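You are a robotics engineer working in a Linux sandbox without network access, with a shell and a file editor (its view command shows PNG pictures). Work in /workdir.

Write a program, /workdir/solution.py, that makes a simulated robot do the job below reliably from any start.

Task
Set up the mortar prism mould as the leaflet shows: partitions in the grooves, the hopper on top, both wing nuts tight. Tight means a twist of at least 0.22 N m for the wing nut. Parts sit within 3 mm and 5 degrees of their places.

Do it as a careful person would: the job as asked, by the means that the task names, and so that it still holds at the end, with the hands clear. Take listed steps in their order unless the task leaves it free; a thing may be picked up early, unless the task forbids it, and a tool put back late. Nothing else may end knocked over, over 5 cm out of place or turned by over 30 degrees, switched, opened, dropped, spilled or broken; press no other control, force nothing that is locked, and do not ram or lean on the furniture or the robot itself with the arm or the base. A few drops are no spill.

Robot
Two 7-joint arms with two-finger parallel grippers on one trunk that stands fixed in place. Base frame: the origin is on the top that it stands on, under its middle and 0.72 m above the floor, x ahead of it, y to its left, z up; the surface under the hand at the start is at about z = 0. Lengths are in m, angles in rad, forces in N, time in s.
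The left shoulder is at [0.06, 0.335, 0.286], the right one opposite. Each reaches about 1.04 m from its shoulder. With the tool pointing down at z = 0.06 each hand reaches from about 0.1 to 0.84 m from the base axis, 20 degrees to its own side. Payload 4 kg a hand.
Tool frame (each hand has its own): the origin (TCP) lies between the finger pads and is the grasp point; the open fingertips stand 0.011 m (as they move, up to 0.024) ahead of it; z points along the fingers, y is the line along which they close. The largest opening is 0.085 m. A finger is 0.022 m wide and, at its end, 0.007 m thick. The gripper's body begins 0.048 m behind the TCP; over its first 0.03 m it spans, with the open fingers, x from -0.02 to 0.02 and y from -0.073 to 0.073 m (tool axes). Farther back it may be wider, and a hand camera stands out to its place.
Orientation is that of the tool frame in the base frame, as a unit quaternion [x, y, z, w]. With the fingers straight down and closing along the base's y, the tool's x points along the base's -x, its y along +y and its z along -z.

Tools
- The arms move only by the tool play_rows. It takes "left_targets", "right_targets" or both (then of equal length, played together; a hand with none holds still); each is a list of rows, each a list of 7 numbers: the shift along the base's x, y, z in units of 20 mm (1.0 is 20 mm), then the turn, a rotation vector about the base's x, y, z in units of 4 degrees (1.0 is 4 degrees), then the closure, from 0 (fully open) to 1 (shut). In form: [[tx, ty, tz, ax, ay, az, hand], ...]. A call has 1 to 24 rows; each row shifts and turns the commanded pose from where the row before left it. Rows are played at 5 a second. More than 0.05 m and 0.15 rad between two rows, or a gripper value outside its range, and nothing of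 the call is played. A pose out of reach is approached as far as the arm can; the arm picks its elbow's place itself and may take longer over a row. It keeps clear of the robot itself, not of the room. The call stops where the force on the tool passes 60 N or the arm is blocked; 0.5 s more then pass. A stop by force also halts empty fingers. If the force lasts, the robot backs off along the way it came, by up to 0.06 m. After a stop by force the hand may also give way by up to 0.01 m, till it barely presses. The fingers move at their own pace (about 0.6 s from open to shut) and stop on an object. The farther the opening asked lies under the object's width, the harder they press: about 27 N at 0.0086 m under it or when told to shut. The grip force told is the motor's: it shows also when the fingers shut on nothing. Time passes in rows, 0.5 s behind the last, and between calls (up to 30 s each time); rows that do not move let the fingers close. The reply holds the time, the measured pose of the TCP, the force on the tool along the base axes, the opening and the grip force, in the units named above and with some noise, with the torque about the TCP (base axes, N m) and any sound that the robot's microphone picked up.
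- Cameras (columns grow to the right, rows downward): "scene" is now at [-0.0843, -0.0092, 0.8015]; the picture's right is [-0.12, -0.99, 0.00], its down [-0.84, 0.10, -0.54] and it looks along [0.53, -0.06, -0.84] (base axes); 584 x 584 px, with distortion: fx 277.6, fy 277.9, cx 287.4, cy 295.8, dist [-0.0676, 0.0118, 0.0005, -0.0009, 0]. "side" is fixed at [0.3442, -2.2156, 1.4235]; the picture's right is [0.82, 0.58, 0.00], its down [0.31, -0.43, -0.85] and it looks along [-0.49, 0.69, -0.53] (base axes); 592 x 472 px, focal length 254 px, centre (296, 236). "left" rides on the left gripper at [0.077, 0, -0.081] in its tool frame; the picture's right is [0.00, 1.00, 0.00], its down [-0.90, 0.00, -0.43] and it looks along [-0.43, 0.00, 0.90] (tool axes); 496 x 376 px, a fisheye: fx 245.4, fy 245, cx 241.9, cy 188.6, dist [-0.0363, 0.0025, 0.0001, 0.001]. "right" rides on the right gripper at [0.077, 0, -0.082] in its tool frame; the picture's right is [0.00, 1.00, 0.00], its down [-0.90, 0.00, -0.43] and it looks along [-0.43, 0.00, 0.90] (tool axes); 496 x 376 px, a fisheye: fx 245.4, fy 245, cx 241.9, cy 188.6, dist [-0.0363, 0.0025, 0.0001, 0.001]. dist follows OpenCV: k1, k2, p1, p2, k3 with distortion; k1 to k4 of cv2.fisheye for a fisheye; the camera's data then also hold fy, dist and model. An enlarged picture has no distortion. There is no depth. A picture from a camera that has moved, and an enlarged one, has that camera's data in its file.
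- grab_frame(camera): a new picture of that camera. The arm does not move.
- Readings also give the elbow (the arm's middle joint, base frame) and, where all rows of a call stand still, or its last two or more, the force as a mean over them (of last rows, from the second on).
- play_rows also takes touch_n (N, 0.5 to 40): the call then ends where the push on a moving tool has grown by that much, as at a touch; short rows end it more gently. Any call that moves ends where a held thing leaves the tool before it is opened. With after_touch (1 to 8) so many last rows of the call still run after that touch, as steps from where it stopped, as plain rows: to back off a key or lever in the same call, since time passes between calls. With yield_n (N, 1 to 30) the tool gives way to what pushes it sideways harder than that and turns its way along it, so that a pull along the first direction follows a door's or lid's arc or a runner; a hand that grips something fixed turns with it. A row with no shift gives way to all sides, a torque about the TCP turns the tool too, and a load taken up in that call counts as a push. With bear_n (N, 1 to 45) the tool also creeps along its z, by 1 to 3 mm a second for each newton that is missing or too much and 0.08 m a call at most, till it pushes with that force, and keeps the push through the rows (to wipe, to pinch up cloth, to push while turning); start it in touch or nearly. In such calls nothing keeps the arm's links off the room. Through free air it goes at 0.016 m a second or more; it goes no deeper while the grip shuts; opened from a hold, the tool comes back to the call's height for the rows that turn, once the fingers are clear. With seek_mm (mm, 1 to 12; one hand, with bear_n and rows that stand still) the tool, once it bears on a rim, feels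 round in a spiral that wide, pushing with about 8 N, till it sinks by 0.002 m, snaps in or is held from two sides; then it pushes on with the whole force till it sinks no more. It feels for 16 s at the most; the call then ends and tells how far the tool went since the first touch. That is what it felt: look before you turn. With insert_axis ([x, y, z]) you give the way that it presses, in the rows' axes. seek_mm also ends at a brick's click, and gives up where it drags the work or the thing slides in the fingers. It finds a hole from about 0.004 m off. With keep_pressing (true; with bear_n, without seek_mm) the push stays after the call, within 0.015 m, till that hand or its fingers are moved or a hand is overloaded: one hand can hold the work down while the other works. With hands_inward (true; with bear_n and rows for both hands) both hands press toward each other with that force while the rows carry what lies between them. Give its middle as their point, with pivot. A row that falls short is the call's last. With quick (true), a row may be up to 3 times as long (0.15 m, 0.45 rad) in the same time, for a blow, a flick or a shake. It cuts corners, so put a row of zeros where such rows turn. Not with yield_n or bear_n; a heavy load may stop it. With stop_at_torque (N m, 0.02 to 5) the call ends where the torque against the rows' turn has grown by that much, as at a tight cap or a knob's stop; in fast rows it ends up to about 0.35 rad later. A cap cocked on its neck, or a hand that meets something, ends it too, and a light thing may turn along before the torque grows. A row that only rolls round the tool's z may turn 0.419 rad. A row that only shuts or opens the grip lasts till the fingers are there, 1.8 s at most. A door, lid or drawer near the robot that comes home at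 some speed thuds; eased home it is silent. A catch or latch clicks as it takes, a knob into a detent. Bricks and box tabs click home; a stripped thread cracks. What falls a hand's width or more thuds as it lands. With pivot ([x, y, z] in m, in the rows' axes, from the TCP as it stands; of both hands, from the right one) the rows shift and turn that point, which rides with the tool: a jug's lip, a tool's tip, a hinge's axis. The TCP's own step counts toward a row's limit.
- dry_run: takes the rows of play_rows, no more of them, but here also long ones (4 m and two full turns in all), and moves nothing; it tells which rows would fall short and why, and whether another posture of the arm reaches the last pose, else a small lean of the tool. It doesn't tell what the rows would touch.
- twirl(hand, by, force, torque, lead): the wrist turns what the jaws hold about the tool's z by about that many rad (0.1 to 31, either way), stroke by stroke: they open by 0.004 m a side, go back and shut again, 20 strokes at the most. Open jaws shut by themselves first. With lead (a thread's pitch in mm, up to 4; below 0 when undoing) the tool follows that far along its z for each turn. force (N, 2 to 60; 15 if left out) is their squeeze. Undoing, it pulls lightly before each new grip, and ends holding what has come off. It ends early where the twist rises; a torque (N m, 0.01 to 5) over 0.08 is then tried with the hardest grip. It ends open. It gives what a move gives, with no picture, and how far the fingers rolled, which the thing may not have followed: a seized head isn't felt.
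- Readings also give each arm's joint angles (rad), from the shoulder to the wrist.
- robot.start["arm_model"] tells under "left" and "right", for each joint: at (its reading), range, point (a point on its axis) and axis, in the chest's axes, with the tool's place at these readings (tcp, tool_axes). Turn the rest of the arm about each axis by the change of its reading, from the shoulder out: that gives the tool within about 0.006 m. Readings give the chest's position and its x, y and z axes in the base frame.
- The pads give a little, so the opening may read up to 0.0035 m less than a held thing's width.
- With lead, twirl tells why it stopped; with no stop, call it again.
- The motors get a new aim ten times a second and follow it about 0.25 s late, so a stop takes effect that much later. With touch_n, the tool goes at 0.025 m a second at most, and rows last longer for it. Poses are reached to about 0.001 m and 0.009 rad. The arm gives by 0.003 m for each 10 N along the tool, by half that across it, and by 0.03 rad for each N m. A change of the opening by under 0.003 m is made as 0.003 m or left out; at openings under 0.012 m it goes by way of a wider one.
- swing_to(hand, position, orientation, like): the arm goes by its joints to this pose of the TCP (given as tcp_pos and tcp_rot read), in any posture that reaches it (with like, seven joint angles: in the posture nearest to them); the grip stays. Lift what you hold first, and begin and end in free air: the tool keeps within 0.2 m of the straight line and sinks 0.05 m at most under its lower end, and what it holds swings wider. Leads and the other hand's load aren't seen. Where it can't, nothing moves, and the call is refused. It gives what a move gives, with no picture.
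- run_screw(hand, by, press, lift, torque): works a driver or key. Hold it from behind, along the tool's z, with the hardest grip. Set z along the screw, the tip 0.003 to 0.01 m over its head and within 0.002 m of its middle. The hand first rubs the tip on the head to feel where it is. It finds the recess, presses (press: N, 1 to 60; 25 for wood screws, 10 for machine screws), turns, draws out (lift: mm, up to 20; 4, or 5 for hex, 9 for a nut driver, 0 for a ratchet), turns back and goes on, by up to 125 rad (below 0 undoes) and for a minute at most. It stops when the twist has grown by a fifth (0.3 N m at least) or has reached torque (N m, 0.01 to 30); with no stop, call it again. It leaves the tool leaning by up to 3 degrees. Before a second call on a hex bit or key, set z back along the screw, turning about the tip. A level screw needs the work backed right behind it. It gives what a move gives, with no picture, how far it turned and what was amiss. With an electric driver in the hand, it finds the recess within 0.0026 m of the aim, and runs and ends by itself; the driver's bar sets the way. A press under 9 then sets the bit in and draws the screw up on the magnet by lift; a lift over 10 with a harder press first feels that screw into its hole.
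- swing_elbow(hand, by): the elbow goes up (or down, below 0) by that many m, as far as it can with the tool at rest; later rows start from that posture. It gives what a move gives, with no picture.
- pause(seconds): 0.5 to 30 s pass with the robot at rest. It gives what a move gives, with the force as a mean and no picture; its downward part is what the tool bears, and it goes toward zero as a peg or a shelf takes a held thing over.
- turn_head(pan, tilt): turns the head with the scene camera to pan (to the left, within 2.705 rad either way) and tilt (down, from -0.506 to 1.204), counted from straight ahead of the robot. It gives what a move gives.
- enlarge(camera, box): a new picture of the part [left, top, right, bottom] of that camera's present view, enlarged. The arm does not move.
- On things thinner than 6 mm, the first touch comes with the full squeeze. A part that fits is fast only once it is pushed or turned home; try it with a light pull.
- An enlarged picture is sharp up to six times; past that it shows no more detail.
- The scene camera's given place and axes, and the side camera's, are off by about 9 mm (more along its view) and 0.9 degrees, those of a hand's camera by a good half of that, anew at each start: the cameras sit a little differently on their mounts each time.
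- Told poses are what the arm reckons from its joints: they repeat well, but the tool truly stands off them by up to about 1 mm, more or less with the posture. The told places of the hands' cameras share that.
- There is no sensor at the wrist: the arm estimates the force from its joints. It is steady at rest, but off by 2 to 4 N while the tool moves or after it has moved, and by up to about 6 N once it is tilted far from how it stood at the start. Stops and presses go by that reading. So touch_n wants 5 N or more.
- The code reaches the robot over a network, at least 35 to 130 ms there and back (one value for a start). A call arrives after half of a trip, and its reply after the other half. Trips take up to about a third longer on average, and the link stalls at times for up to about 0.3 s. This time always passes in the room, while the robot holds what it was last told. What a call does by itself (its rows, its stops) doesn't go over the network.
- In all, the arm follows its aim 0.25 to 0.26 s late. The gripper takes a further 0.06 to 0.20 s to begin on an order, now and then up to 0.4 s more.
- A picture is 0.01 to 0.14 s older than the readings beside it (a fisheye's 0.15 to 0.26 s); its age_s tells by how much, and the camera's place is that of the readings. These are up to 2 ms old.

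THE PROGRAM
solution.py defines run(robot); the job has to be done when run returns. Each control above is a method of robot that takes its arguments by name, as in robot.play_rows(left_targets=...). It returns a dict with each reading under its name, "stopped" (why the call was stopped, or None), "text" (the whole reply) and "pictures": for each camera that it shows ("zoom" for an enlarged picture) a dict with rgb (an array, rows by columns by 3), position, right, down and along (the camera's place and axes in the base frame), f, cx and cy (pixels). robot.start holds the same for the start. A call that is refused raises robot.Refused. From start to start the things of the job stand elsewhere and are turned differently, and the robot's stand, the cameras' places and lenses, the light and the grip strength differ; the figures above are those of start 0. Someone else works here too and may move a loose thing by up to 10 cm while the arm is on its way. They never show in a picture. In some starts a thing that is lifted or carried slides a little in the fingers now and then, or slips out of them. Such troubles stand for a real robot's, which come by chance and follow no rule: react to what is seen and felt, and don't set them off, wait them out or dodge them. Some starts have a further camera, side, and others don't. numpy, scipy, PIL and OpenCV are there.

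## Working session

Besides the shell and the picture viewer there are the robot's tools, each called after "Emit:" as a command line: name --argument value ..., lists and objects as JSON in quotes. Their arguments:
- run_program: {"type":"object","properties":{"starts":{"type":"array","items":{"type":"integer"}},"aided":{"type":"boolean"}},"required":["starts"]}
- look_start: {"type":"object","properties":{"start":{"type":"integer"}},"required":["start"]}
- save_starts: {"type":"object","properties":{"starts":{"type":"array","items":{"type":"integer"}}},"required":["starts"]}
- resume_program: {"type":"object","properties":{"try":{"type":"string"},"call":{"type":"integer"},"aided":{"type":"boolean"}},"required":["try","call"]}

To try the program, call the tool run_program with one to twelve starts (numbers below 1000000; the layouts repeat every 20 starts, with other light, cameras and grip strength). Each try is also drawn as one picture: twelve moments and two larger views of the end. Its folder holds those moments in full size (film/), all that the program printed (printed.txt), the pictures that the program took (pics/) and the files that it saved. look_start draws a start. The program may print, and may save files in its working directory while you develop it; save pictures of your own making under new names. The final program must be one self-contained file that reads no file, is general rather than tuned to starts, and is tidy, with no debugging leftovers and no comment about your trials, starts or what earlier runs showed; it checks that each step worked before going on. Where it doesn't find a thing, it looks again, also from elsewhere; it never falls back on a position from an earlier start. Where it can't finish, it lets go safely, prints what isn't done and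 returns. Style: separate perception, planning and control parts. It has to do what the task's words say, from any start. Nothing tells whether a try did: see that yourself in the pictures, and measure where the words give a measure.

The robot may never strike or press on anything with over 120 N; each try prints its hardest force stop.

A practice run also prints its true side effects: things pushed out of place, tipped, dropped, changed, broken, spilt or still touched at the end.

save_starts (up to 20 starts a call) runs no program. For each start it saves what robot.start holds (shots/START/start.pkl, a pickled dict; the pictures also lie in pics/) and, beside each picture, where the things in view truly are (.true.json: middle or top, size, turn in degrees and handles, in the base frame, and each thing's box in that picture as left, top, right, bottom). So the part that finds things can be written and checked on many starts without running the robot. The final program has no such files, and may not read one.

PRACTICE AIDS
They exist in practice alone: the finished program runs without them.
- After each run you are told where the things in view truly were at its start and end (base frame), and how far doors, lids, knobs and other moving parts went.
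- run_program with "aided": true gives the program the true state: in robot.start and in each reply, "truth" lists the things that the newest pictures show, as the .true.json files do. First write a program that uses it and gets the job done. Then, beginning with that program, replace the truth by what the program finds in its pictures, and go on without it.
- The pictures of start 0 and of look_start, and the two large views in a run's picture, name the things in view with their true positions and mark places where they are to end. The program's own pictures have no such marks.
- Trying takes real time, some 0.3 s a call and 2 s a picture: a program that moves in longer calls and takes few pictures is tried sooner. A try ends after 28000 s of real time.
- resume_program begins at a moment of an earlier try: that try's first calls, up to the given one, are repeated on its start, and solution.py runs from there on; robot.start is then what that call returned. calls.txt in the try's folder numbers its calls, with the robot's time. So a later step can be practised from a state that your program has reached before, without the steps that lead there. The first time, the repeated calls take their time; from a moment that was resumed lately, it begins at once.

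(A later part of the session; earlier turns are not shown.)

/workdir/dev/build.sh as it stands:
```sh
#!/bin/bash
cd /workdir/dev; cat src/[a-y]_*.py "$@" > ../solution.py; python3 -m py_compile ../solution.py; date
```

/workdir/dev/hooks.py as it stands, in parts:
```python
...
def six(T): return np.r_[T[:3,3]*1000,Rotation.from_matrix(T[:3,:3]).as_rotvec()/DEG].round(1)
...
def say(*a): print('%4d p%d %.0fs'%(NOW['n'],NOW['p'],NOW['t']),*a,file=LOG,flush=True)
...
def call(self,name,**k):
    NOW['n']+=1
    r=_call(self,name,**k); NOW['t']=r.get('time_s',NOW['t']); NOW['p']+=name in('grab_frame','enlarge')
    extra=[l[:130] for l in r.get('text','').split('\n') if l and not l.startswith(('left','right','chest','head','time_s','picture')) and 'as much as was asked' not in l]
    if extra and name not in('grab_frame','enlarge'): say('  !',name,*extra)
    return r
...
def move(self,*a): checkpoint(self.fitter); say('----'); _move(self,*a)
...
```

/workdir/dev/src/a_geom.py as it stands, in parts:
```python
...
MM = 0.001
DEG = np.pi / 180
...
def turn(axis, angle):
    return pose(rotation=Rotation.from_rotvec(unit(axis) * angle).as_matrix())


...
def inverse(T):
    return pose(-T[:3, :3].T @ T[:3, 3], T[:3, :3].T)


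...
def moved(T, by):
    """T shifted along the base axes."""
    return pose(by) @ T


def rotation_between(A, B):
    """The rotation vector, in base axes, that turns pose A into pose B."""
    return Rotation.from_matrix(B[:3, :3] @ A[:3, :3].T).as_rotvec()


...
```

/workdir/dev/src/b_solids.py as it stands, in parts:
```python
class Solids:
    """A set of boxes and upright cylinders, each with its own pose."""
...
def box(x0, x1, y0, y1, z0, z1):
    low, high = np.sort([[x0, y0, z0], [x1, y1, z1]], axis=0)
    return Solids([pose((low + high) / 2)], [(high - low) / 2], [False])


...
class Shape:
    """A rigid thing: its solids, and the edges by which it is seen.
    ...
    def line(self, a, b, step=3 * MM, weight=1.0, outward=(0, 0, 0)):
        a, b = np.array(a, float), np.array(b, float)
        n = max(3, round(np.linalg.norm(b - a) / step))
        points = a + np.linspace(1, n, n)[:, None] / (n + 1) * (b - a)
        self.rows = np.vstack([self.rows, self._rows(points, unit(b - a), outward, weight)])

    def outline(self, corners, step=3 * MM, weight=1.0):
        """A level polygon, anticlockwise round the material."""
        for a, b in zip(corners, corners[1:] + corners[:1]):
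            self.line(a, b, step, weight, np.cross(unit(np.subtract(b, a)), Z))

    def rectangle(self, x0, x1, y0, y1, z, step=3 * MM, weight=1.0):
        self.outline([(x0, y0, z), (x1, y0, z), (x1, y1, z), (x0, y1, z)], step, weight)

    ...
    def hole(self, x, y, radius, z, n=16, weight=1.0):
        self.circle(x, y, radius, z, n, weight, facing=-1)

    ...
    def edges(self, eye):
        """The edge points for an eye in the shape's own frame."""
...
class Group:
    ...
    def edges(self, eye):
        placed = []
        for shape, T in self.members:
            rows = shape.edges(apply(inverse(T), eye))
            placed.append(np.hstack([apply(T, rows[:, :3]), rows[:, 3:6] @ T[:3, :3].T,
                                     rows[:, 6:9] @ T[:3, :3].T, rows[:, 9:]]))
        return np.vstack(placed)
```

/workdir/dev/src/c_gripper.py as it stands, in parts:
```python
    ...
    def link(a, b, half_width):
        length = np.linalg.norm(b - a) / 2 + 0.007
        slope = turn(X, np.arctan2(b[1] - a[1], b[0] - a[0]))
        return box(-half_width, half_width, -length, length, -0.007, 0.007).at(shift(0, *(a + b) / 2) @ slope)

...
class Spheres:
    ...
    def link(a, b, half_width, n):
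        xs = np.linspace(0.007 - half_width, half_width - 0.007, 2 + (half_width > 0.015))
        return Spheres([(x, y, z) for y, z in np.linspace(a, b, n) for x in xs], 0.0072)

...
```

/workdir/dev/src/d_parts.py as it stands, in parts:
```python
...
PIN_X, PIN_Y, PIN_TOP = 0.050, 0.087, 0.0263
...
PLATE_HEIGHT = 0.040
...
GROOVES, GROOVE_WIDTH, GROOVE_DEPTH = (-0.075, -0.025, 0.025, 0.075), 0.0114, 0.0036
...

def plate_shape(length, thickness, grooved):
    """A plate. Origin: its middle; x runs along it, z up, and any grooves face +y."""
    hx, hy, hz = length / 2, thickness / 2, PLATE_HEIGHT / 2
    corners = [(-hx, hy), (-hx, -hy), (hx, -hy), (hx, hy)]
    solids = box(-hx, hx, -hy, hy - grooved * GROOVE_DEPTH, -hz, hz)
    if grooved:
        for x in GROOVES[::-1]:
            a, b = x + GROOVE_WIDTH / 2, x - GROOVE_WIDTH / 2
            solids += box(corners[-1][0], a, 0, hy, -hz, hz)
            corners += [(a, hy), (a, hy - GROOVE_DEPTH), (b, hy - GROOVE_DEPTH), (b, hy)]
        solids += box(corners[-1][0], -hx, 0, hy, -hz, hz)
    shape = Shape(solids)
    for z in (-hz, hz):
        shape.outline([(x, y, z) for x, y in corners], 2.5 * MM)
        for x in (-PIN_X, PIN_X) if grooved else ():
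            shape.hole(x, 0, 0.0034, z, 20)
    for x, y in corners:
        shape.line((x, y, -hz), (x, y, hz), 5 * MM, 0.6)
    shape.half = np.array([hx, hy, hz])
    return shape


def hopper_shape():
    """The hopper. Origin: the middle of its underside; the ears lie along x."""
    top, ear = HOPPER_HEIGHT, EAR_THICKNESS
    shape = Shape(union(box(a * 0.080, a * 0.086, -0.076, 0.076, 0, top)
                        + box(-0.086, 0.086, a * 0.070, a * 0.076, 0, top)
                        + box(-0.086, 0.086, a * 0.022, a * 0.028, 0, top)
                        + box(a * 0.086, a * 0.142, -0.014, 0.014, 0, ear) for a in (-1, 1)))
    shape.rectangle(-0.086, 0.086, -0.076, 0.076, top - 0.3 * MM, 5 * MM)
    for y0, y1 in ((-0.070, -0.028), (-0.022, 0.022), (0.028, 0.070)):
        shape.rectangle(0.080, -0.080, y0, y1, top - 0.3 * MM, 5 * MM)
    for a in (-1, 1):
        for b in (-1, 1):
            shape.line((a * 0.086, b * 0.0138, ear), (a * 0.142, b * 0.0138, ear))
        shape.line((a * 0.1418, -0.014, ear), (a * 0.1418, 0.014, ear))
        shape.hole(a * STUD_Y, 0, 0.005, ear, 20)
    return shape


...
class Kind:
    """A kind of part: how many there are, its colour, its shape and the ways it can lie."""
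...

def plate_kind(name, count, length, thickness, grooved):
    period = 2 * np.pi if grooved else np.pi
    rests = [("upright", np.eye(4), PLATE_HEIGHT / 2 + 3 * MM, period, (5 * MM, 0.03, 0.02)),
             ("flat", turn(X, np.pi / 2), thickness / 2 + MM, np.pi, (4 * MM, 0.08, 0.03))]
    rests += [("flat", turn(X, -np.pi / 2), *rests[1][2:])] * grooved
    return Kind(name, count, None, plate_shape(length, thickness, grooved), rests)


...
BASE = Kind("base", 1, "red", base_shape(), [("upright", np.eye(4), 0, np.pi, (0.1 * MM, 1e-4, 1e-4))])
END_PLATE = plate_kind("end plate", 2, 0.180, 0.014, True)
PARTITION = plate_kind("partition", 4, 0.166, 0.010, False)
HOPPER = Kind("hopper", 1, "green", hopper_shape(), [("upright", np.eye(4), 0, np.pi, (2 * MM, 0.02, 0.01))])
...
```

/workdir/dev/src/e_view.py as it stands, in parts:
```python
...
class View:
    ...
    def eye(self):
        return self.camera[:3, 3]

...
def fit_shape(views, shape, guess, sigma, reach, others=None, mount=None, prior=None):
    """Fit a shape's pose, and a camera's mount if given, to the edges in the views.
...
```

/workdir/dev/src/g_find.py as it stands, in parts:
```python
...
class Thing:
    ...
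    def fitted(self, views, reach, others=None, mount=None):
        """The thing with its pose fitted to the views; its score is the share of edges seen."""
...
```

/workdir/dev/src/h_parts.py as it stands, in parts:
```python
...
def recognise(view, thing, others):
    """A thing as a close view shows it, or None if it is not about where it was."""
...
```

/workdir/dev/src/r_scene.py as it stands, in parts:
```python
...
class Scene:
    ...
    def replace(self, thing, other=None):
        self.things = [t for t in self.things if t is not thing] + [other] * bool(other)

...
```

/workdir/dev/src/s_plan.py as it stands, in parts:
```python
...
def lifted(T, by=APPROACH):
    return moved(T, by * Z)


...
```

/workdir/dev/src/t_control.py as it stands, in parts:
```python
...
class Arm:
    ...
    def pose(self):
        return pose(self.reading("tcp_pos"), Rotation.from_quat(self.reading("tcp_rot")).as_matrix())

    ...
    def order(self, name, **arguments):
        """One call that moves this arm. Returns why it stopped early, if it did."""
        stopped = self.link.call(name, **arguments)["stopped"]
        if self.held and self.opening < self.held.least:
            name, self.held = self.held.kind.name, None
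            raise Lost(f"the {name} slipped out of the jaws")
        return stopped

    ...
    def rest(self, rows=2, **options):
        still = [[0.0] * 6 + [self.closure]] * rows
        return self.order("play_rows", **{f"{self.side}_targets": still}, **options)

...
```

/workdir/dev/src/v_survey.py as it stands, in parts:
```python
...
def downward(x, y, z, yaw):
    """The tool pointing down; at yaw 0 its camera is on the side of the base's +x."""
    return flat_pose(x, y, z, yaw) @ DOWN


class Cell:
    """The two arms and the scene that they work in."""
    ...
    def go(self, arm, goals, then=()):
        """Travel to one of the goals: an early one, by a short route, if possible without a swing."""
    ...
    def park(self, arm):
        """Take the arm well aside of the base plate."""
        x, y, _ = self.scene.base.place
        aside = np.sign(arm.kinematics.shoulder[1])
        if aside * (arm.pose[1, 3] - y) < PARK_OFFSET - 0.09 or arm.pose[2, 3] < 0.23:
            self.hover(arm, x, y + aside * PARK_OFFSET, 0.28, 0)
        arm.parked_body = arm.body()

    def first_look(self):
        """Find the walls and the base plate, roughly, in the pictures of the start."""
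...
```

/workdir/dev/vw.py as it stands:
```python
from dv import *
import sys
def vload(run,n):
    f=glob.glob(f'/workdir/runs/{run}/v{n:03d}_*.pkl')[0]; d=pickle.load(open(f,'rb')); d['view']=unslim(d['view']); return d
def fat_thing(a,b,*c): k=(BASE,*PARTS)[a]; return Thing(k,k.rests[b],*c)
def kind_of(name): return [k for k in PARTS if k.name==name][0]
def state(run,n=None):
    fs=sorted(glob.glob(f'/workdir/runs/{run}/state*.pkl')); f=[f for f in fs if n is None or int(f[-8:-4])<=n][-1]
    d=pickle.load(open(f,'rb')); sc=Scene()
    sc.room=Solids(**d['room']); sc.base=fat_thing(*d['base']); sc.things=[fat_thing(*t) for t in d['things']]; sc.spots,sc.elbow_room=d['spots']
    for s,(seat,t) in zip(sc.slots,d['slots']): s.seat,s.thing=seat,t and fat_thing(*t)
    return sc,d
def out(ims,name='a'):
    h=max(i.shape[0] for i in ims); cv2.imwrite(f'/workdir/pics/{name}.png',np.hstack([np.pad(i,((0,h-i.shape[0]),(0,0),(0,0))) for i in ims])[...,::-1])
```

View /workdir/pics/a.png

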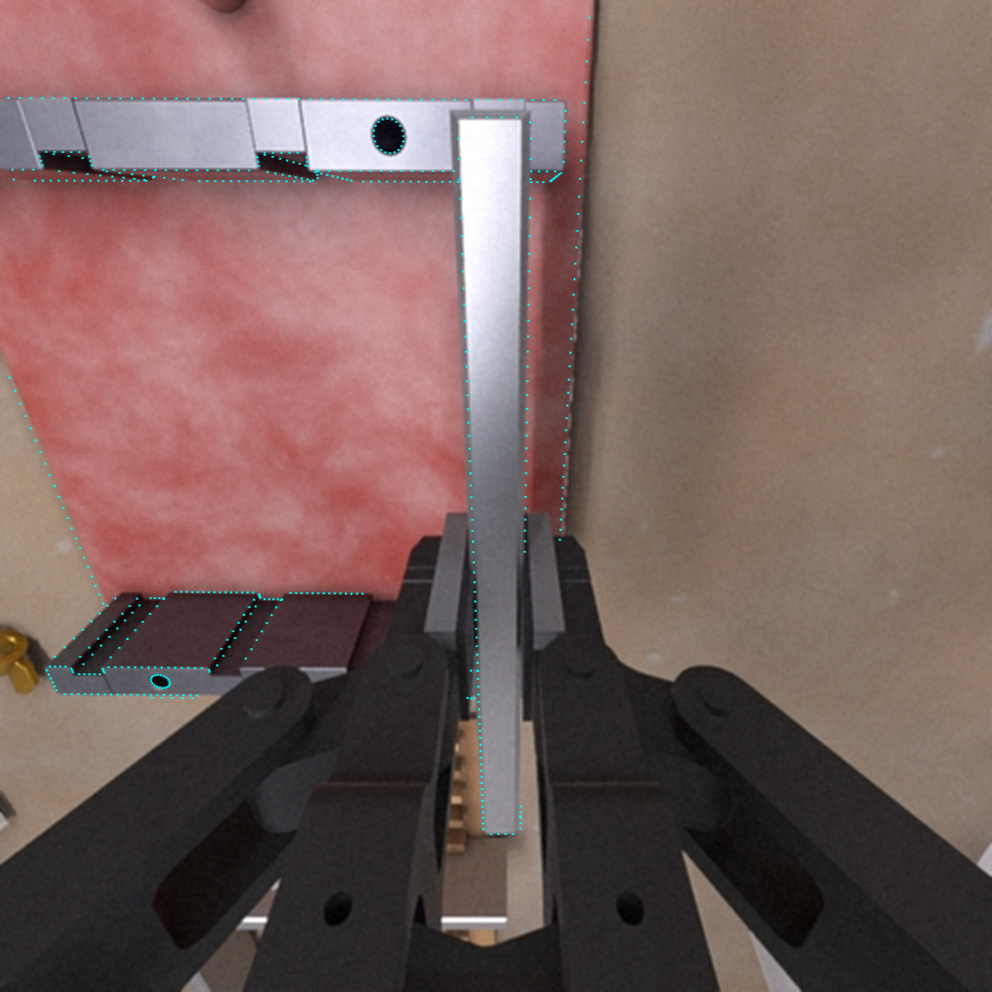

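```bash
cd /workdir/dev; export OMP_NUM_THREADS=1; cat > /tmp/x.py <<'E'
from vw import *
def shp(b,L=.166,t=.010,wo=1,wi=1):
    hx,hy,hz=L/2,t/2,.02
    s=Shape(box(-hx,hx,-hy,hy,-hz+b,hz-b)+box(-hx+b,hx-b,-hy+b,hy-b,-hz,hz))
    for z in(-1,1):
        s.rectangle(-hx+b,hx-b,-hy+b,hy-b,z*hz,2.5*MM,wi); s.rectangle(-hx,hx,-hy,hy,z*(hz-b),2.5*MM,wo)
    for x in(-hx,hx):
        for y in (-hy,hy): s.line((x,y,-hz),(x,y,hz),5*MM,.6)
    return s
for run,n in (('032_start12',27),('032_start2',27),('032_start5',27),('032_start5',31),('032_start8',27),('032_start8',31)):
    d=vload(run,n); v=d['view']; t=fat_thing(*d['thing']); o=Solids(**d['others']); T=t.fitted([v],.01,o).pose
    row=[]
    for b in (.0006,.0008,.001,.0012):
        f=fit_shape([v],shp(b),T,[.005,.005,.005,.03,.02,.03],.003,o); f=fit_shape([v],shp(b),f.pose,[.005,.005,.005,.03,.02,.03],.001,o)
        row.append('z%.1f p%.1f s%.2f'%(f.pose[2,3]*1e3,f.pose[2,0]/DEG,f.support))
    print(run,n,' | '.join(row))
for run,n in (('032_start12',28),('032_start12',29),('032_start2',28),('032_start2',29),('032_start5',28),('032_start5',29),('032_start8',28),('032_start8',29)):
    d=vload(run,n); v=d['view']; o=Solids(**d['others']); T=d['guess']; row=[]
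    for b in (.0006,.0008,.001,.0012):
        f=fit_shape([v],shp(b),T,[.004,.002,.004,.01,.05,.01],.003,o); f=fit_shape([v],shp(b),f.pose,[.004,.002,.004,.01,.05,.01],.001,o)
        c=inverse(v.camera)@f.pose; tool=inverse(T)@f.pose
        row.append('d%.1f x%.1f p%.1f s%.2f'%(np.linalg.norm(c[:3,3])*1e3,tool[0,3]*1e3,f.pose[2,0]/DEG,f.support))
    print(run,n,' | '.join(row))
d=vload('032_start12',29); v=d['view']; d2=vload('032_start8',27)
out([cv2.resize(v.rgb[30:110,200:290],None,fx=7,fy=7,interpolation=cv2.INTER_CUBIC),d2['view'].rgb])
E
python3 - < /tmp/x.py
```

```text
032_start12 27 z19.6 p-3.5 s0.87 | z22.1 p-1.8 s0.82 | z23.1 p-1.5 s0.68 | z24.1 p-0.9 s0.68
032_start2 27 z20.3 p-2.3 s0.72 | z22.1 p-1.7 s0.66 | z22.7 p-1.4 s0.61 | z25.1 p-0.1 s0.54
032_start5 27 z23.2 p-2.5 s0.85 | z23.8 p-1.8 s0.80 | z23.7 p-1.9 s0.77 | z23.9 p-2.1 s0.69
032_start5 31 z19.4 p-3.7 s0.79 | z19.0 p-4.2 s0.74 | z22.9 p-1.9 s0.62 | z24.6 p-0.8 s0.61
032_start8 27 z22.3 p-1.0 s0.82 | z23.2 p-0.9 s0.73 | z24.1 p-0.8 s0.53 | z25.3 p-0.1 s0.54
032_start8 31 z17.9 p-0.7 s0.94 | z17.3 p-1.4 s0.84 | z19.1 p-0.8 s0.71 | z20.7 p0.0 s0.67
032_start12 28 d119.2 x0.6 p0.8 s0.82 | d119.5 x0.3 p0.8 s0.82 | d118.6 x1.1 p1.0 s0.81 | d119.0 x1.1 p0.6 s0.80
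032_start12 29 d125.1 x0.3 p-2.1 s0.84 | d118.8 x1.0 p3.1 s0.88 | d119.3 x1.0 p2.7 s0.87 | d119.7 x0.9 p2.4 s0.87
032_start2 28 d137.7 x0.4 p0.6 s0.85 | d137.6 x0.8 p0.1 s0.84 | d137.3 x0.9 p0.4 s0.79 | d137.6 x0.8 p0.2 s0.80
032_start2 29 d140.3 x-0.7 p-4.9 s0.74 | d132.9 x0.6 p0.9 s0.72 | d132.3 x1.3 p1.0 s0.73 | d132.7 x1.2 p0.6 s0.72
032_start5 28 d130.7 x0.7 p-2.9 s0.84 | d128.9 x1.2 p-1.7 s0.86 | d128.4 x1.3 p-1.3 s0.83 | d128.4 x1.3 p-1.3 s0.82
032_start5 29 d127.0 x0.8 p-0.2 s0.86 | d127.5 x0.7 p-0.7 s0.86 | d128.3 x0.6 p-1.5 s0.85 | d128.8 x0.6 p-1.7 s0.84
032_start8 28 d127.8 x2.0 p-1.1 s0.81 | d127.6 x1.8 p-0.7 s0.79 | d126.0 x2.7 p0.1 s0.80 | d126.3 x2.7 p-0.3 s0.80
032_start8 29 d128.7 x-0.2 p-1.1 s0.79 | d125.4 x0.7 p1.0 s0.81 | d126.1 x0.6 p0.5 s0.81 | d126.8 x0.6 p-0.1 s0.81
```

View /workdir/pics/a.png

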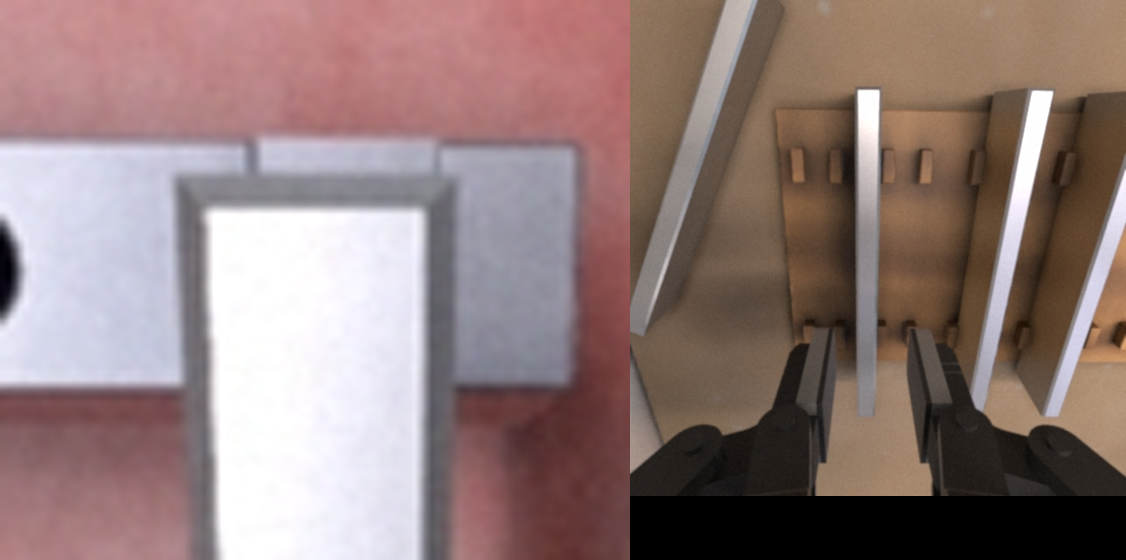

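```bash
cd /workdir/dev; cat > p9.py <<'E'
def run(robot):
    c=Cell(robot); a=c.left; c.first_look(); c.park(c.right)
    T=downward(.28,-.09,.16,np.pi/2); c.go(a,[T])
    def e(G): return np.r_[(a.pose[:3,3]-G[:3,3])*1e3,rotation_between(G,a.pose)/DEG].round(2)
    def raw(rows,**k): a.order('play_rows',left_targets=[[float(v) for v in r]+[0.0] for r in rows],**k)
    say('arrive',e(T))
    for i in range(4): a.rest(2); say('rest',e(T))
    for i in range(3): c.link.call('pause',seconds=.5); say('pause',e(T))
    for i in range(5):
        for dz in (.004,0): G=lifted(T,dz); a.move(G); say('abs',dz,e(G))
    for i in range(4):
        for dz in (.004,-.004): G=lifted(a.pose,dz); raw([[0,0,dz/.02,0,0,0]]); say('rel',dz,e(G))
    for i in range(4):
        for dz in (.004,-.004): G=lifted(a.pose,dz); raw([[0,0,dz/.02,0,0,0]]+[[0]*6]*3); say('rel+still',dz,e(G))
    for i in range(3):
        for dz in (.004,-.004): G=lifted(a.pose,dz); raw([[0,0,dz/.08,0,0,0]]*4,touch_n=8); say('rel 4rows touch',dz,e(G))
    for dx in (.3,.3,.3,.6,.6,-.6,-.6,1.2,-1.2): G=moved(a.pose,(dx*MM,0,0)); raw([[dx/20,0,0,0,0,0]]); say('small',dx,e(G))
E
./build.sh hooks.py p9.py
```

```text
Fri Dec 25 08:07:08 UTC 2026
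```

Emit:
run_program --starts '[8]' --aided true

```text
start 8: the program ran to its end; ended at 67 s after 53 calls; force stops 0; side effects: none; picture: runs/033_start8/film.png
truly, at the start (base frame, m): partition plate middle [0.381, 0.374, 0.02], turned 152.0 degrees; partition plate middle [0.337, 0.293, 0.025], turned 1.0 degrees; partition plate middle [0.338, 0.23, 0.025], turned 0.0 degrees; partition plate middle [0.338, 0.186, 0.025], turned 0.0 degrees; grooved end plate middle [0.338, 0.142, 0.025], turned -90.0 degrees; grooved end plate middle [0.338, 0.098, 0.025], turned -90.0 degrees; filling hopper middle [0.38, -0.373, 0.014], turned 5.0 degrees; clamp sleeve middle [0.448, -0.081, 0.013], turned -98.0 degrees; clamp sleeve middle [0.49, 0.18, 0.013], turned -31.0 degrees; wing nut middle [0.503, 0.003, 0.009], turned 148.0 degrees; wing nut middle [0.46, -0.234, 0.009], turned -20.0 degrees; leaflet middle [0.647, -0.042, 0.133], turned -90.0 degrees; steel roller middle [0.451, -0.555, 0.021], turned -90.0 degrees
truly, at the end (base frame, m): partition plate middle [0.381, 0.374, 0.02], turned 152.0 degrees; partition plate middle [0.337, 0.293, 0.025], turned 1.0 degrees; partition plate middle [0.338, 0.23, 0.025], turned 0.0 degrees; partition plate middle [0.338, 0.186, 0.025], turned 0.0 degrees; grooved end plate middle [0.338, 0.142, 0.025], turned -90.0 degrees; grooved end plate middle [0.338, 0.098, 0.025], turned -90.0 degrees; filling hopper middle [0.38, -0.373, 0.014], turned 5.0 degrees; clamp sleeve middle [0.448, -0.081, 0.013], turned -98.0 degrees; clamp sleeve middle [0.49, 0.18, 0.013], turned -31.0 degrees; wing nut middle [0.503, 0.003, 0.009], turned 148.0 degrees; wing nut middle [0.46, -0.234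, 0.009], turned -20.0 degrees; steel roller middle [0.295, -0.555, 0.021], turned -90.0 degrees; steel roller middle [0.295, -0.617, 0.021], turned -90.0 degrees; steel roller middle [0.451, -0.555, 0.021], turned -90.0 degrees; steel roller middle [0.451, -0.617, 0.021], turned -90.0 degrees; steel roller middle [0.295, -0.679, 0.021], turned -90.0 degrees
```

```bash
cut -c12-100 /workdir/runs/033*/log.txt
```

```text
 arrive [ 0.5   0.5   0.8   0.32 -0.16  0.16]
 rest [ 0.2   0.7   0.6   0.32 -0.16  0.08]
 rest [ 0.2   0.7   0.6   0.32 -0.16  0.08]
 rest [ 0.2   0.7   0.6   0.32 -0.16  0.08]
 rest [ 0.2   0.7   0.6   0.32 -0.16  0.08]
 pause [ 0.2   0.7   0.6   0.32 -0.16  0.08]
 pause [ 0.2   0.7   0.6   0.32 -0.16  0.08]
 pause [ 0.2   0.7   0.6   0.32 -0.16  0.08]
 abs 0.004 [ 0.   -0.3  -0.4  -0.16  0.    0.16]
 abs 0 [ 0.1  -0.2   0.2  -0.16  0.   -0.32]
 abs 0.004 [ 0.2   0.2   0.    0.08 -0.08  0.  ]
 abs 0 [ 0.1  -0.2  -0.5   0.16  0.    0.  ]
 abs 0.004 [ 0.    0.5   0.4   0.24 -0.08  0.  ]
 abs 0 [-0.1  -0.1  -0.1  -0.41 -0.08  0.  ]
 abs 0.004 [-0.5   0.2   0.    0.16  0.49  0.  ]
 abs 0 [ 0.7   0.   -0.3   0.16  0.    0.  ]
 abs 0.004 [-0.6  -0.7   0.2  -0.32  0.    0.  ]
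 abs 0 [ 0.4   0.3  -0.2   0.16  0.    0.  ]
 rel 0.004 [0.  0.1 0.9 0.  0.  0. ]
 rel -0.004 [ 0.  -0.3 -0.7  0.   0.   0. ]
 rel 0.004 [-0.1  0.2  0.6  0.   0.   0. ]
 rel -0.004 [-0.1 -0.3 -0.8  0.   0.   0. ]
 rel 0.004 [0.  0.4 0.1 0.  0.  0. ]
 rel -0.004 [ 0.2 -0.2  0.5  0.   0.   0. ]
 rel 0.004 [-0.3  0.2 -0.5  0.   0.   0. ]
 rel -0.004 [ 0.3 -0.3  0.   0.   0.   0. ]
 rel+still 0.004 [-0.1  0.5 -0.2  0.   0.   0. ]
 rel+still -0.004 [ 0.2 -0.3  0.4  0.   0.   0. ]
 rel+still 0.004 [-0.1  0.1 -0.1  0.   0.   0. ]
 rel+still -0.004 [ 0.  -0.3 -0.1  0.   0.   0. ]
 rel+still 0.004 [ 0.1  0.1 -0.1  0.   0.   0. ]
 rel+still -0.004 [0.  0.  0.5 0.  0.  0. ]
 rel+still 0.004 [-0.2  0.  -0.2  0.   0.   0. ]
 rel+still -0.004 [ 0.1  0.  -0.2  0.   0.   0. ]
 rel 4rows touch 0.004 [-0.3  0.2  0.6  0.   0.   0. ]
 rel 4rows touch -0.004 [ 0.4 -0.4 -0.1  0.   0.   0. ]
 rel 4rows touch 0.004 [ 0.   0.4 -0.1  0.   0.   0. ]
 rel 4rows touch -0.004 [-0.1 -0.1  0.   0.   0.   0. ]
 rel 4rows touch 0.004 [ 0.   0.1 -0.5  0.   0.   0. ]
 rel 4rows touch -0.004 [ 0.1 -0.1  0.2  0.   0.   0. ]
 small 0.3 [-0.3  0.   0.2  0.   0.   0. ]
 small 0.3 [-0.2  0.   0.   0.   0.   0. ]
 small 0.3 [ 0.7 -0.2  0.   0.   0.   0. ]
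 small 0.6 [-0.6  0.  -0.2  0.   0.   0. ]
 small 0.6 [0.5 0.  0.1 0.  0.  0. ]
 small -0.6 [-0.6  0.2 -0.3  0.   0.   0. ]
 small -0.6 [0.7 0.  0.1 0.  0.  0. ]
 small 1.2 [-0.1 -0.1  0.2  0.   0.   0. ]
 small -1.2 [-0.  -0.1 -0.2  0.   0.   0. ]
```

```bash
cd /workdir/dev; cat > p9.py <<'E'
def run(robot):
    c=Cell(robot); a=c.left; rng=np.random.default_rng(0); C=[a.pose]
    def raw(tag,steps,**k):
        before=a.pose
        a.order('play_rows',left_targets=[[*(float(v)/20 for v in r[:3]),*(float(v)/4 for v in r[3:]),0.0] for r in steps],**k)
        for r in steps: C[0]=pose(C[0][:3,3]+np.array(r[:3])*MM,Rotation.from_rotvec(np.array(r[3:])*DEG).as_matrix()@C[0][:3,:3])
        d=lambda G:np.r_[(a.pose[:3,3]-G[:3,3])*1e3,rotation_between(G,a.pose)/DEG].round(1)
        say(tag,np.round(steps[-1],2),'moved',d(before),'err',d(C[0]))
    raw('go',[[-15,-15,-20,0,0,0]]*6)
    for i in range(6): raw('diag',[[*(rng.uniform(2.5,4,3)*(-1)**i),0,0,0]])
    for i in range(8): raw('z+small',[[.25,-.2,4*(-1)**i,0,0,0]])
    for i in range(6): raw('diag1.5',[[*(rng.uniform(1.1,1.9,3)*(-1)**i),0,0,0]])
    for i in range(6): raw('rot',[[0,0,0,*(rng.uniform(1.2,2,3)*(-1)**i)]])
    for i in range(6): raw('rotsmall',[[0,0,0,.12,-.08,2*(-1)**i]])
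    for i in range(6): raw('x',[[.25,0,0,0,0,0]])
E
./build.sh hooks.py p9.py
```

```text
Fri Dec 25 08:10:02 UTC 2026
```

Emit:
run_program --starts '[8]'

```text
start 8: the program ran to its end; ended at 34 s after 39 calls; force stops 0; side effects: none; picture: runs/034_start8/film.png
truly, at the start (base frame, m): partition plate middle [0.381, 0.374, 0.02], turned 152.0 degrees; partition plate middle [0.337, 0.293, 0.025], turned 1.0 degrees; partition plate middle [0.338, 0.23, 0.025], turned 0.0 degrees; partition plate middle [0.338, 0.186, 0.025], turned 0.0 degrees; grooved end plate middle [0.338, 0.142, 0.025], turned -90.0 degrees; grooved end plate middle [0.338, 0.098, 0.025], turned -90.0 degrees; filling hopper middle [0.38, -0.373, 0.014], turned 5.0 degrees; clamp sleeve middle [0.448, -0.081, 0.013], turned -98.0 degrees; clamp sleeve middle [0.49, 0.18, 0.013], turned -31.0 degrees; wing nut middle [0.503, 0.003, 0.009], turned 148.0 degrees; wing nut middle [0.46, -0.234, 0.009], turned -20.0 degrees; leaflet middle [0.647, -0.042, 0.133], turned -90.0 degrees; steel roller middle [0.451, -0.555, 0.021], turned -90.0 degrees
truly, at the end (base frame, m): partition plate middle [0.381, 0.374, 0.02], turned 152.0 degrees; partition plate middle [0.337, 0.293, 0.025], turned 1.0 degrees; partition plate middle [0.338, 0.23, 0.025], turned 0.0 degrees; partition plate middle [0.338, 0.186, 0.025], turned 0.0 degrees; grooved end plate middle [0.338, 0.142, 0.025], turned -90.0 degrees; grooved end plate middle [0.338, 0.098, 0.025], turned -90.0 degrees; filling hopper middle [0.38, -0.373, 0.014], turned 5.0 degrees; clamp sleeve middle [0.448, -0.081, 0.013], turned -98.0 degrees; clamp sleeve middle [0.49, 0.18, 0.013], turned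 -31.0 degrees; wing nut middle [0.503, 0.003, 0.009], turned 148.0 degrees; wing nut middle [0.46, -0.234, 0.009], turned -20.0 degrees; leaflet middle [0.647, -0.042, 0.133], turned -90.0 degrees; steel roller middle [0.451, -0.555, 0.021], turned -90.0 degrees
```

```bash
cut -c12-170 /workdir/runs/034*/log.txt | tr -s ' '
```

```text
go [-15 -15 -20 0 0 0] moved [ -91.1 -90.3 -120. 0.2 0. 0. ] err [-1.1 -0.3 0. 0.2 0. 0. ]
diag [3.46 2.9 2.56 0. 0. 0. ] moved [ 4.4 3.1 2.6 -0.3 0. 0. ] err [-0.2 -0.1 0. -0.1 0. 0. ]
diag [-2.52 -3.72 -3.87 0. 0. 0. ] moved [-1.9 -3.8 -4.1 0.1 0. 0. ] err [ 0.5 -0.2 -0.2 0. 0. 0. ]
diag [3.41 3.59 3.32 0. 0. 0. ] moved [ 3.5 3.8 4.2 -0.1 0. 0. ] err [ 0.6 0. 0.7 -0.1 0. 0. ]
diag [-3.9 -3.72 -2.5 0. 0. 0. ] moved [-4.3 -3.5 -3.4 0.2 0. 0. ] err [ 0.2 0.2 -0.2 0.1 0. 0. ]
diag [3.79 2.55 3.59 0. 0. 0. ] moved [ 3.7 2.2 3.8 -0.2 0. 0. ] err [ 0.1 -0.1 0. -0.1 0. 0. ]
diag [-2.76 -3.79 -3.31 0. 0. 0. ] moved [-2.4 -3.6 -3.2 0.2 0. 0. ] err [0.4 0.1 0.1 0.1 0. 0. ]
z+small [ 0.25 -0.2 4. 0. 0. 0. ] moved [ 0.1 -0.2 4.2 -0.2 0. 0. ] err [ 0.3 0.1 0.3 -0.1 0. 0. ]
z+small [ 0.25 -0.2 -4. 0. 0. 0. ] moved [ 0.2 -0.2 -3.9 0.1 0. 0. ] err [0.2 0.1 0.4 0. 0. 0. ]
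z+small [ 0.25 -0.2 4. 0. 0. 0. ] moved [-0.1 0.2 3.8 0. 0. 0. ] err [-0.1 0.5 0.2 0. 0. 0. ]
 z+small [ 0.25 -0.2 -4. 0. 0. 0. ] moved [ 0.3 -0.7 -4.2 0. 0. 0. ] err [-0.1 -0. 0. 0. 0. 0. ]
 z+small [ 0.25 -0.2 4. 0. 0. 0. ] moved [0. 0.3 4.5 0. 0. 0. ] err [-0.3 0.5 0.5 0. 0. 0. ]
 z+small [ 0.25 -0.2 -4. 0. 0. 0. ] moved [ 0.1 -0.8 -4.6 0. 0. 0. ] err [-0.5 -0.1 -0.1 0. 0. 0. ]
 z+small [ 0.25 -0.2 4. 0. 0. 0. ] moved [0.1 0.2 4.8 0. 0. 0. ] err [-0.6 0.3 0.7 0. 0. 0. ]
 z+small [ 0.25 -0.2 -4. 0. 0. 0. ] moved [ 0.1 -0.1 -4.7 0. 0. 0. ] err [-0.8 0.4 0. 0. 0. 0. ]
 diag1.5 [1.34 1.44 1.12 0. 0. 0. ] moved [1.2 0.9 1.2 0. 0. 0. ] err [-0.9 -0.1 0.1 0. 0. 0. ]
 diag1.5 [-1.2 -1.64 -1.62 0. 0. 0. ] moved [-1. -1.1 -1.9 0. 0. 0. ] err [-0.7 0.4 -0.2 0. 0. 0. ]
 diag1.5 [1.59 1.41 1.9 0. 0. 0. ] moved [2.1 0.6 2.3 0. 0. 0. ] err [-0.2 -0.4 0.2 0. 0. 0. ]
 diag1.5 [-1.88 -1.65 -1.62 0. 0. 0. ] moved [-2.2 -0.8 -1.4 0. 0. 0. ] err [-0.5 0.4 0.4 0. 0. 0. ]
 diag1.5 [1.65 1.41 1.21 0. 0. 0. ] moved [1.6 0.6 1.4 0. 0. 0. ] err [-0.6 -0.4 0.6 0. 0. 0. ]
 diag1.5 [-1.68 -1.52 -1.35 0. 0. 0. ] moved [-2. -0.7 -1.8 0. 0. 0. ] err [-0.9 0.4 0.2 0. 0. 0. ]
 rot [0. 0. 0. 1.59 1.91 1.95] moved [-0.1 -0.7 0.2 1.7 1.6 1.7] err [-1. -0.3 0.4 0.1 -0.3 -0.2]
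 rot [ 0. 0. 0. -1.49 -1.66 -1.46] moved [ 0.9 0.6 -0.2 -1.5 -1.4 -1.3] err [-0.1 0.3 0.2 0.1 -0. -0. ]
 rot [0. 0. 0. 1.68 1.47 1.51] moved [-0.9 -0.3 0.3 1.5 1.6 1.3] err [-1. 0. 0.5 -0.1 0.1 -0.3]
 rot [ 0. 0. 0. -1.91 -1.38 -1.7 ] moved [ 0.8 0.4 -0.4 -1.7 -1.6 -1.4] err [-0.2 0.4 0.1 0.1 -0.1 0. ]
 rot [0. 0. 0. 1.27 1.87 1.83] moved [-0.6 -0.3 0.1 1.1 1.8 1.5] err [-0.8 0.1 0.2 0. -0.1 -0.3]
 rot [ 0. 0. 0. -1.39 -1.9 -1.25] moved [ 0.5 0.5 -0.2 -1.4 -1.7 -1. ] err [-0.3 0.6 -0. 0. 0. -0.1]
 rotsmall [ 0. 0. 0. 0.12 -0.08 2. ] moved [-0.1 -0.4 0.4 -0.1 0.1 2.1] err [-0.4 0.2 0.4 -0.2 0.2 -0. ]
 rotsmall [ 0. 0. 0. 0.12 -0.08 -2. ] moved [ 0.1 -0.1 0. 0.6 -0.1 -1.8] err [-0.3 0.1 0.4 0.3 0.2 0.2]
 rotsmall [ 0. 0. 0. 0.12 -0.08 2. ] moved [-0.2 0. -0.1 0. -0.6 1.9] err [-0.5 0.1 0.3 0.2 -0.3 0.1]
 rotsmall [ 0. 0. 0. 0.12 -0.08 -2. ] moved [ 0.1 0.1 0.1 -0.1 0. -1.9] err [-0.4 0.2 0.4 -0.1 -0.2 0.2]
 rotsmall [ 0. 0. 0. 0.12 -0.08 2. ] moved [ 0. 0. -0.2 0.1 -0. 1.8] err [-0.4 0.2 0.2 -0.1 -0.1 -0. ]
 rotsmall [ 0. 0. 0. 0.12 -0.08 -2. ] moved [-0.1 -0.2 0. 0.3 0. -2.1] err [-0.5 0. 0.2 0.1 -0.1 -0.1]
 x [0.25 0. 0. 0. 0. 0. ] moved [0.1 0.1 0. 0. 0. 0. ] err [-0.6 0.1 0.2 0.1 -0.1 -0.1]
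 x [0.25 0. 0. 0. 0. 0. ] moved [0. 0. 0.1 0. 0. 0. ] err [-0.9 0.1 0.3 0.1 -0.1 -0.1]
 x [0.25 0. 0. 0. 0. 0. ] moved [ 0. 0. -0.1 0. 0. 0. ] err [-1.1 0.1 0.2 0.1 -0.1 -0.1]
 x [0.25 0. 0. 0. 0. 0. ] moved [ 1.2 -0.2 0.2 0. 0. 0. ] err [-0.2 -0.1 0.4 0.1 -0.1 -0.1]
 x [0.25 0. 0. 0. 0. 0. ] moved [-0.1 -0.1 -0.1 0. 0. 0. ] err [-0.5 -0.2 0.3 0.1 -0.1 -0.1]
 x [0.25 0. 0. 0. 0. 0. ] moved [0. 0. 0. 0. 0. 0.] err [-0.8 -0.2 0.3 0.1 -0.1 -0.1]
```

```bash
cd /workdir/dev; python3 - <<'E'
p='src/d_parts.py'; s=open(p).read()
i=s.index('def plate_shape'); j=s.index('def hopper_shape')
s=s[:i]+'''def end_plate_shape():
    """An end plate. Origin: its middle; x runs along it, z up, and the grooves face +y."""
    hx, hy, hz = half = np.array([0.180, 0.014, PLATE_HEIGHT]) / 2
    corners = [(-hx, hy), (-hx, -hy), (hx, -hy), (hx, hy)]
    solids = box(-hx, hx, -hy, hy - GROOVE_DEPTH, -hz, hz)
    for x in GROOVES[::-1]:
        a, b = x + GROOVE_WIDTH / 2, x - GROOVE_WIDTH / 2
        solids += box(corners[-1][0], a, 0, hy, -hz, hz)
        corners += [(a, hy), (a, hy - GROOVE_DEPTH), (b, hy - GROOVE_DEPTH), (b, hy)]
    shape = Shape(solids + box(corners[-1][0], -hx, 0, hy, -hz, hz))
    for z in (-hz, hz):
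        shape.outline([(x, y, z) for x, y in corners], 2.5 * MM)
        for x in (-PIN_X, PIN_X):
            shape.hole(x, 0, 0.0034, z, 20)
    for x, y in corners:
        shape.line((x, y, -hz), (x, y, hz), 5 * MM, 0.6)
    shape.half = half
    return shape


def partition_shape():
    """A partition, with bevelled edges. Origin: its middle; x runs along it, z up."""
    half, bevel = np.array([0.166, 0.010, PLATE_HEIGHT]) / 2, MM
    shape = Shape(Solids([np.eye(4)], [half - (0, 0, bevel)], [False]))
    for face, along, across in itertools.permutations(np.eye(3)):
        for a, b in itertools.product((-1, 1), repeat=2):
            middle, end = a * face * half + b * across * (half - bevel), along * (half - bevel)
            shape.line(middle - end, middle + end, np.clip(end.sum() / 6, MM, 4 * MM), outward=b * across)
    shape.half = half
    return shape


'''+s[j:]
i=s.index('def plate_kind'); j=s.index('LEVEL = ')
s=s[:i]+'''def plate_kind(name, count, shape, faces):
    """`faces` are the quarter turns that lay the plate on a face that looks different."""
    rests = [("upright", np.eye(4), PLATE_HEIGHT / 2 + 3 * MM, len(faces) * np.pi, (5 * MM, 0.02, 0.012))]
    rests += [("flat", turn(X, face * np.pi / 2), shape.half[1] + MM, np.pi, (4 * MM, 0.08, 0.03)) for face in faces]
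    return Kind(name, count, None, shape, rests)


'''+s[j:]
s=s.replace('plate_kind("end plate", 2, 0.180, 0.014, True)','plate_kind("end plate", 2, end_plate_shape(), (1, -1))').replace('plate_kind("partition", 4, 0.166, 0.010, False)','plate_kind("partition", 4, partition_shape(), (1,))')
open(p,'w').write(s)
E
export OMP_NUM_THREADS=1; cat > /tmp/x.py <<'E'
from vw import *
for run,n in (('032_start12',27),('032_start2',27),('032_start5',27),('032_start5',31),('032_start8',27),('032_start8',31)):
    d=vload(run,n); v=d['view']; t=fat_thing(*d['thing']); o=Solids(**d['others']); f=recognise(v,t,o)
    print(run,n,f.kind.name,six(f.frame),'%.2f'%f.score)
E
python3 - < /tmp/x.py; cat t4.py | head -30
```

```text
032_start12 27 partition [337.2  418.13  22.88  -0.67   0.66   0.47] 0.86
032_start2 27 partition [336.44 229.77  24.83  -0.24  -0.72   0.54] 0.84
032_start5 27 partition [455.24 198.86  25.31  -0.25   0.59  -4.61] 0.80
032_start5 31 partition [425.94 353.71  20.31   0.33   0.35 -71.6 ] 0.85
032_start8 27 partition [335.69 292.45  24.38  -0.53  -0.48   1.02] 0.81
032_start8 31 partition [379.83 374.26  19.42   2.73  -1.16 -27.98] 0.93
from dv import *
import sys
def err(t,tr):
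    g=min(tr,key=lambda x:np.hypot(*(np.array(x['centre'][:2])-t.place[:2])))
    e=(t.place-g['centre']+(0,0,.014*(t.kind is HOPPER)))*1000; ok=t.kind.name in g['name'] and np.hypot(*e[:2])<12
    yaw=wrap(yaw_of(t.frame)-(g['yaw']+90*(t.kind is END_PLATE))*DEG,np.pi*(1+(t.kind is END_PLATE)))/DEG
    return ok,g,e,yaw
for s in map(int,sys.argv[1:] or range(20)):
    d=survey(s); vs=d['views'][2:]; tr=[t for t in d['truth'] if t['name'] not in('leaflet','steel roller')]
    base=Thing(BASE,BASE.rests[0],d['base'])
    t0=time.time(); room=BenchMap(vs).room(); fixed=room+base.solids; t1=time.time()
    ps=find_plates(vs,base,fixed); t2=time.time(); others=fixed+union(p.solids for p in ps if p.score>.6)
    for k in (HOPPER,SLEEVE,NUT): ps+=find_coloured(vs,k,base,others)
    out=[]
    for p in ps:
        ok,g,e,yaw=err(p,tr)
        if not ok and p.score<.5 or ok and p.kind in (END_PLATE,PARTITION) and p.score>.65 and abs(yaw)<2: continue
        out.append(('%s%s%.0f'%(p.kind.name[0],p.rest.name[0],100*p.score))+(' %.0f'%np.abs(e).max() if ok else ' BAD(%.2f,%.2f)'%tuple(p.place[:2]))+(' y%.0f'%yaw if ok and p.kind in(END_PLATE,PARTITION) and abs(yaw)>1.5 else ''))
    miss=[g['name'] for g in tr if not any(err(p,tr)[0] and err(p,tr)[1] is g for p in ps)]
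    print(s,'%.0f %.0f'%(t2-t1,time.time()-t2),'|'.join(out),'MISS' if miss else '',*miss,flush=True)
```

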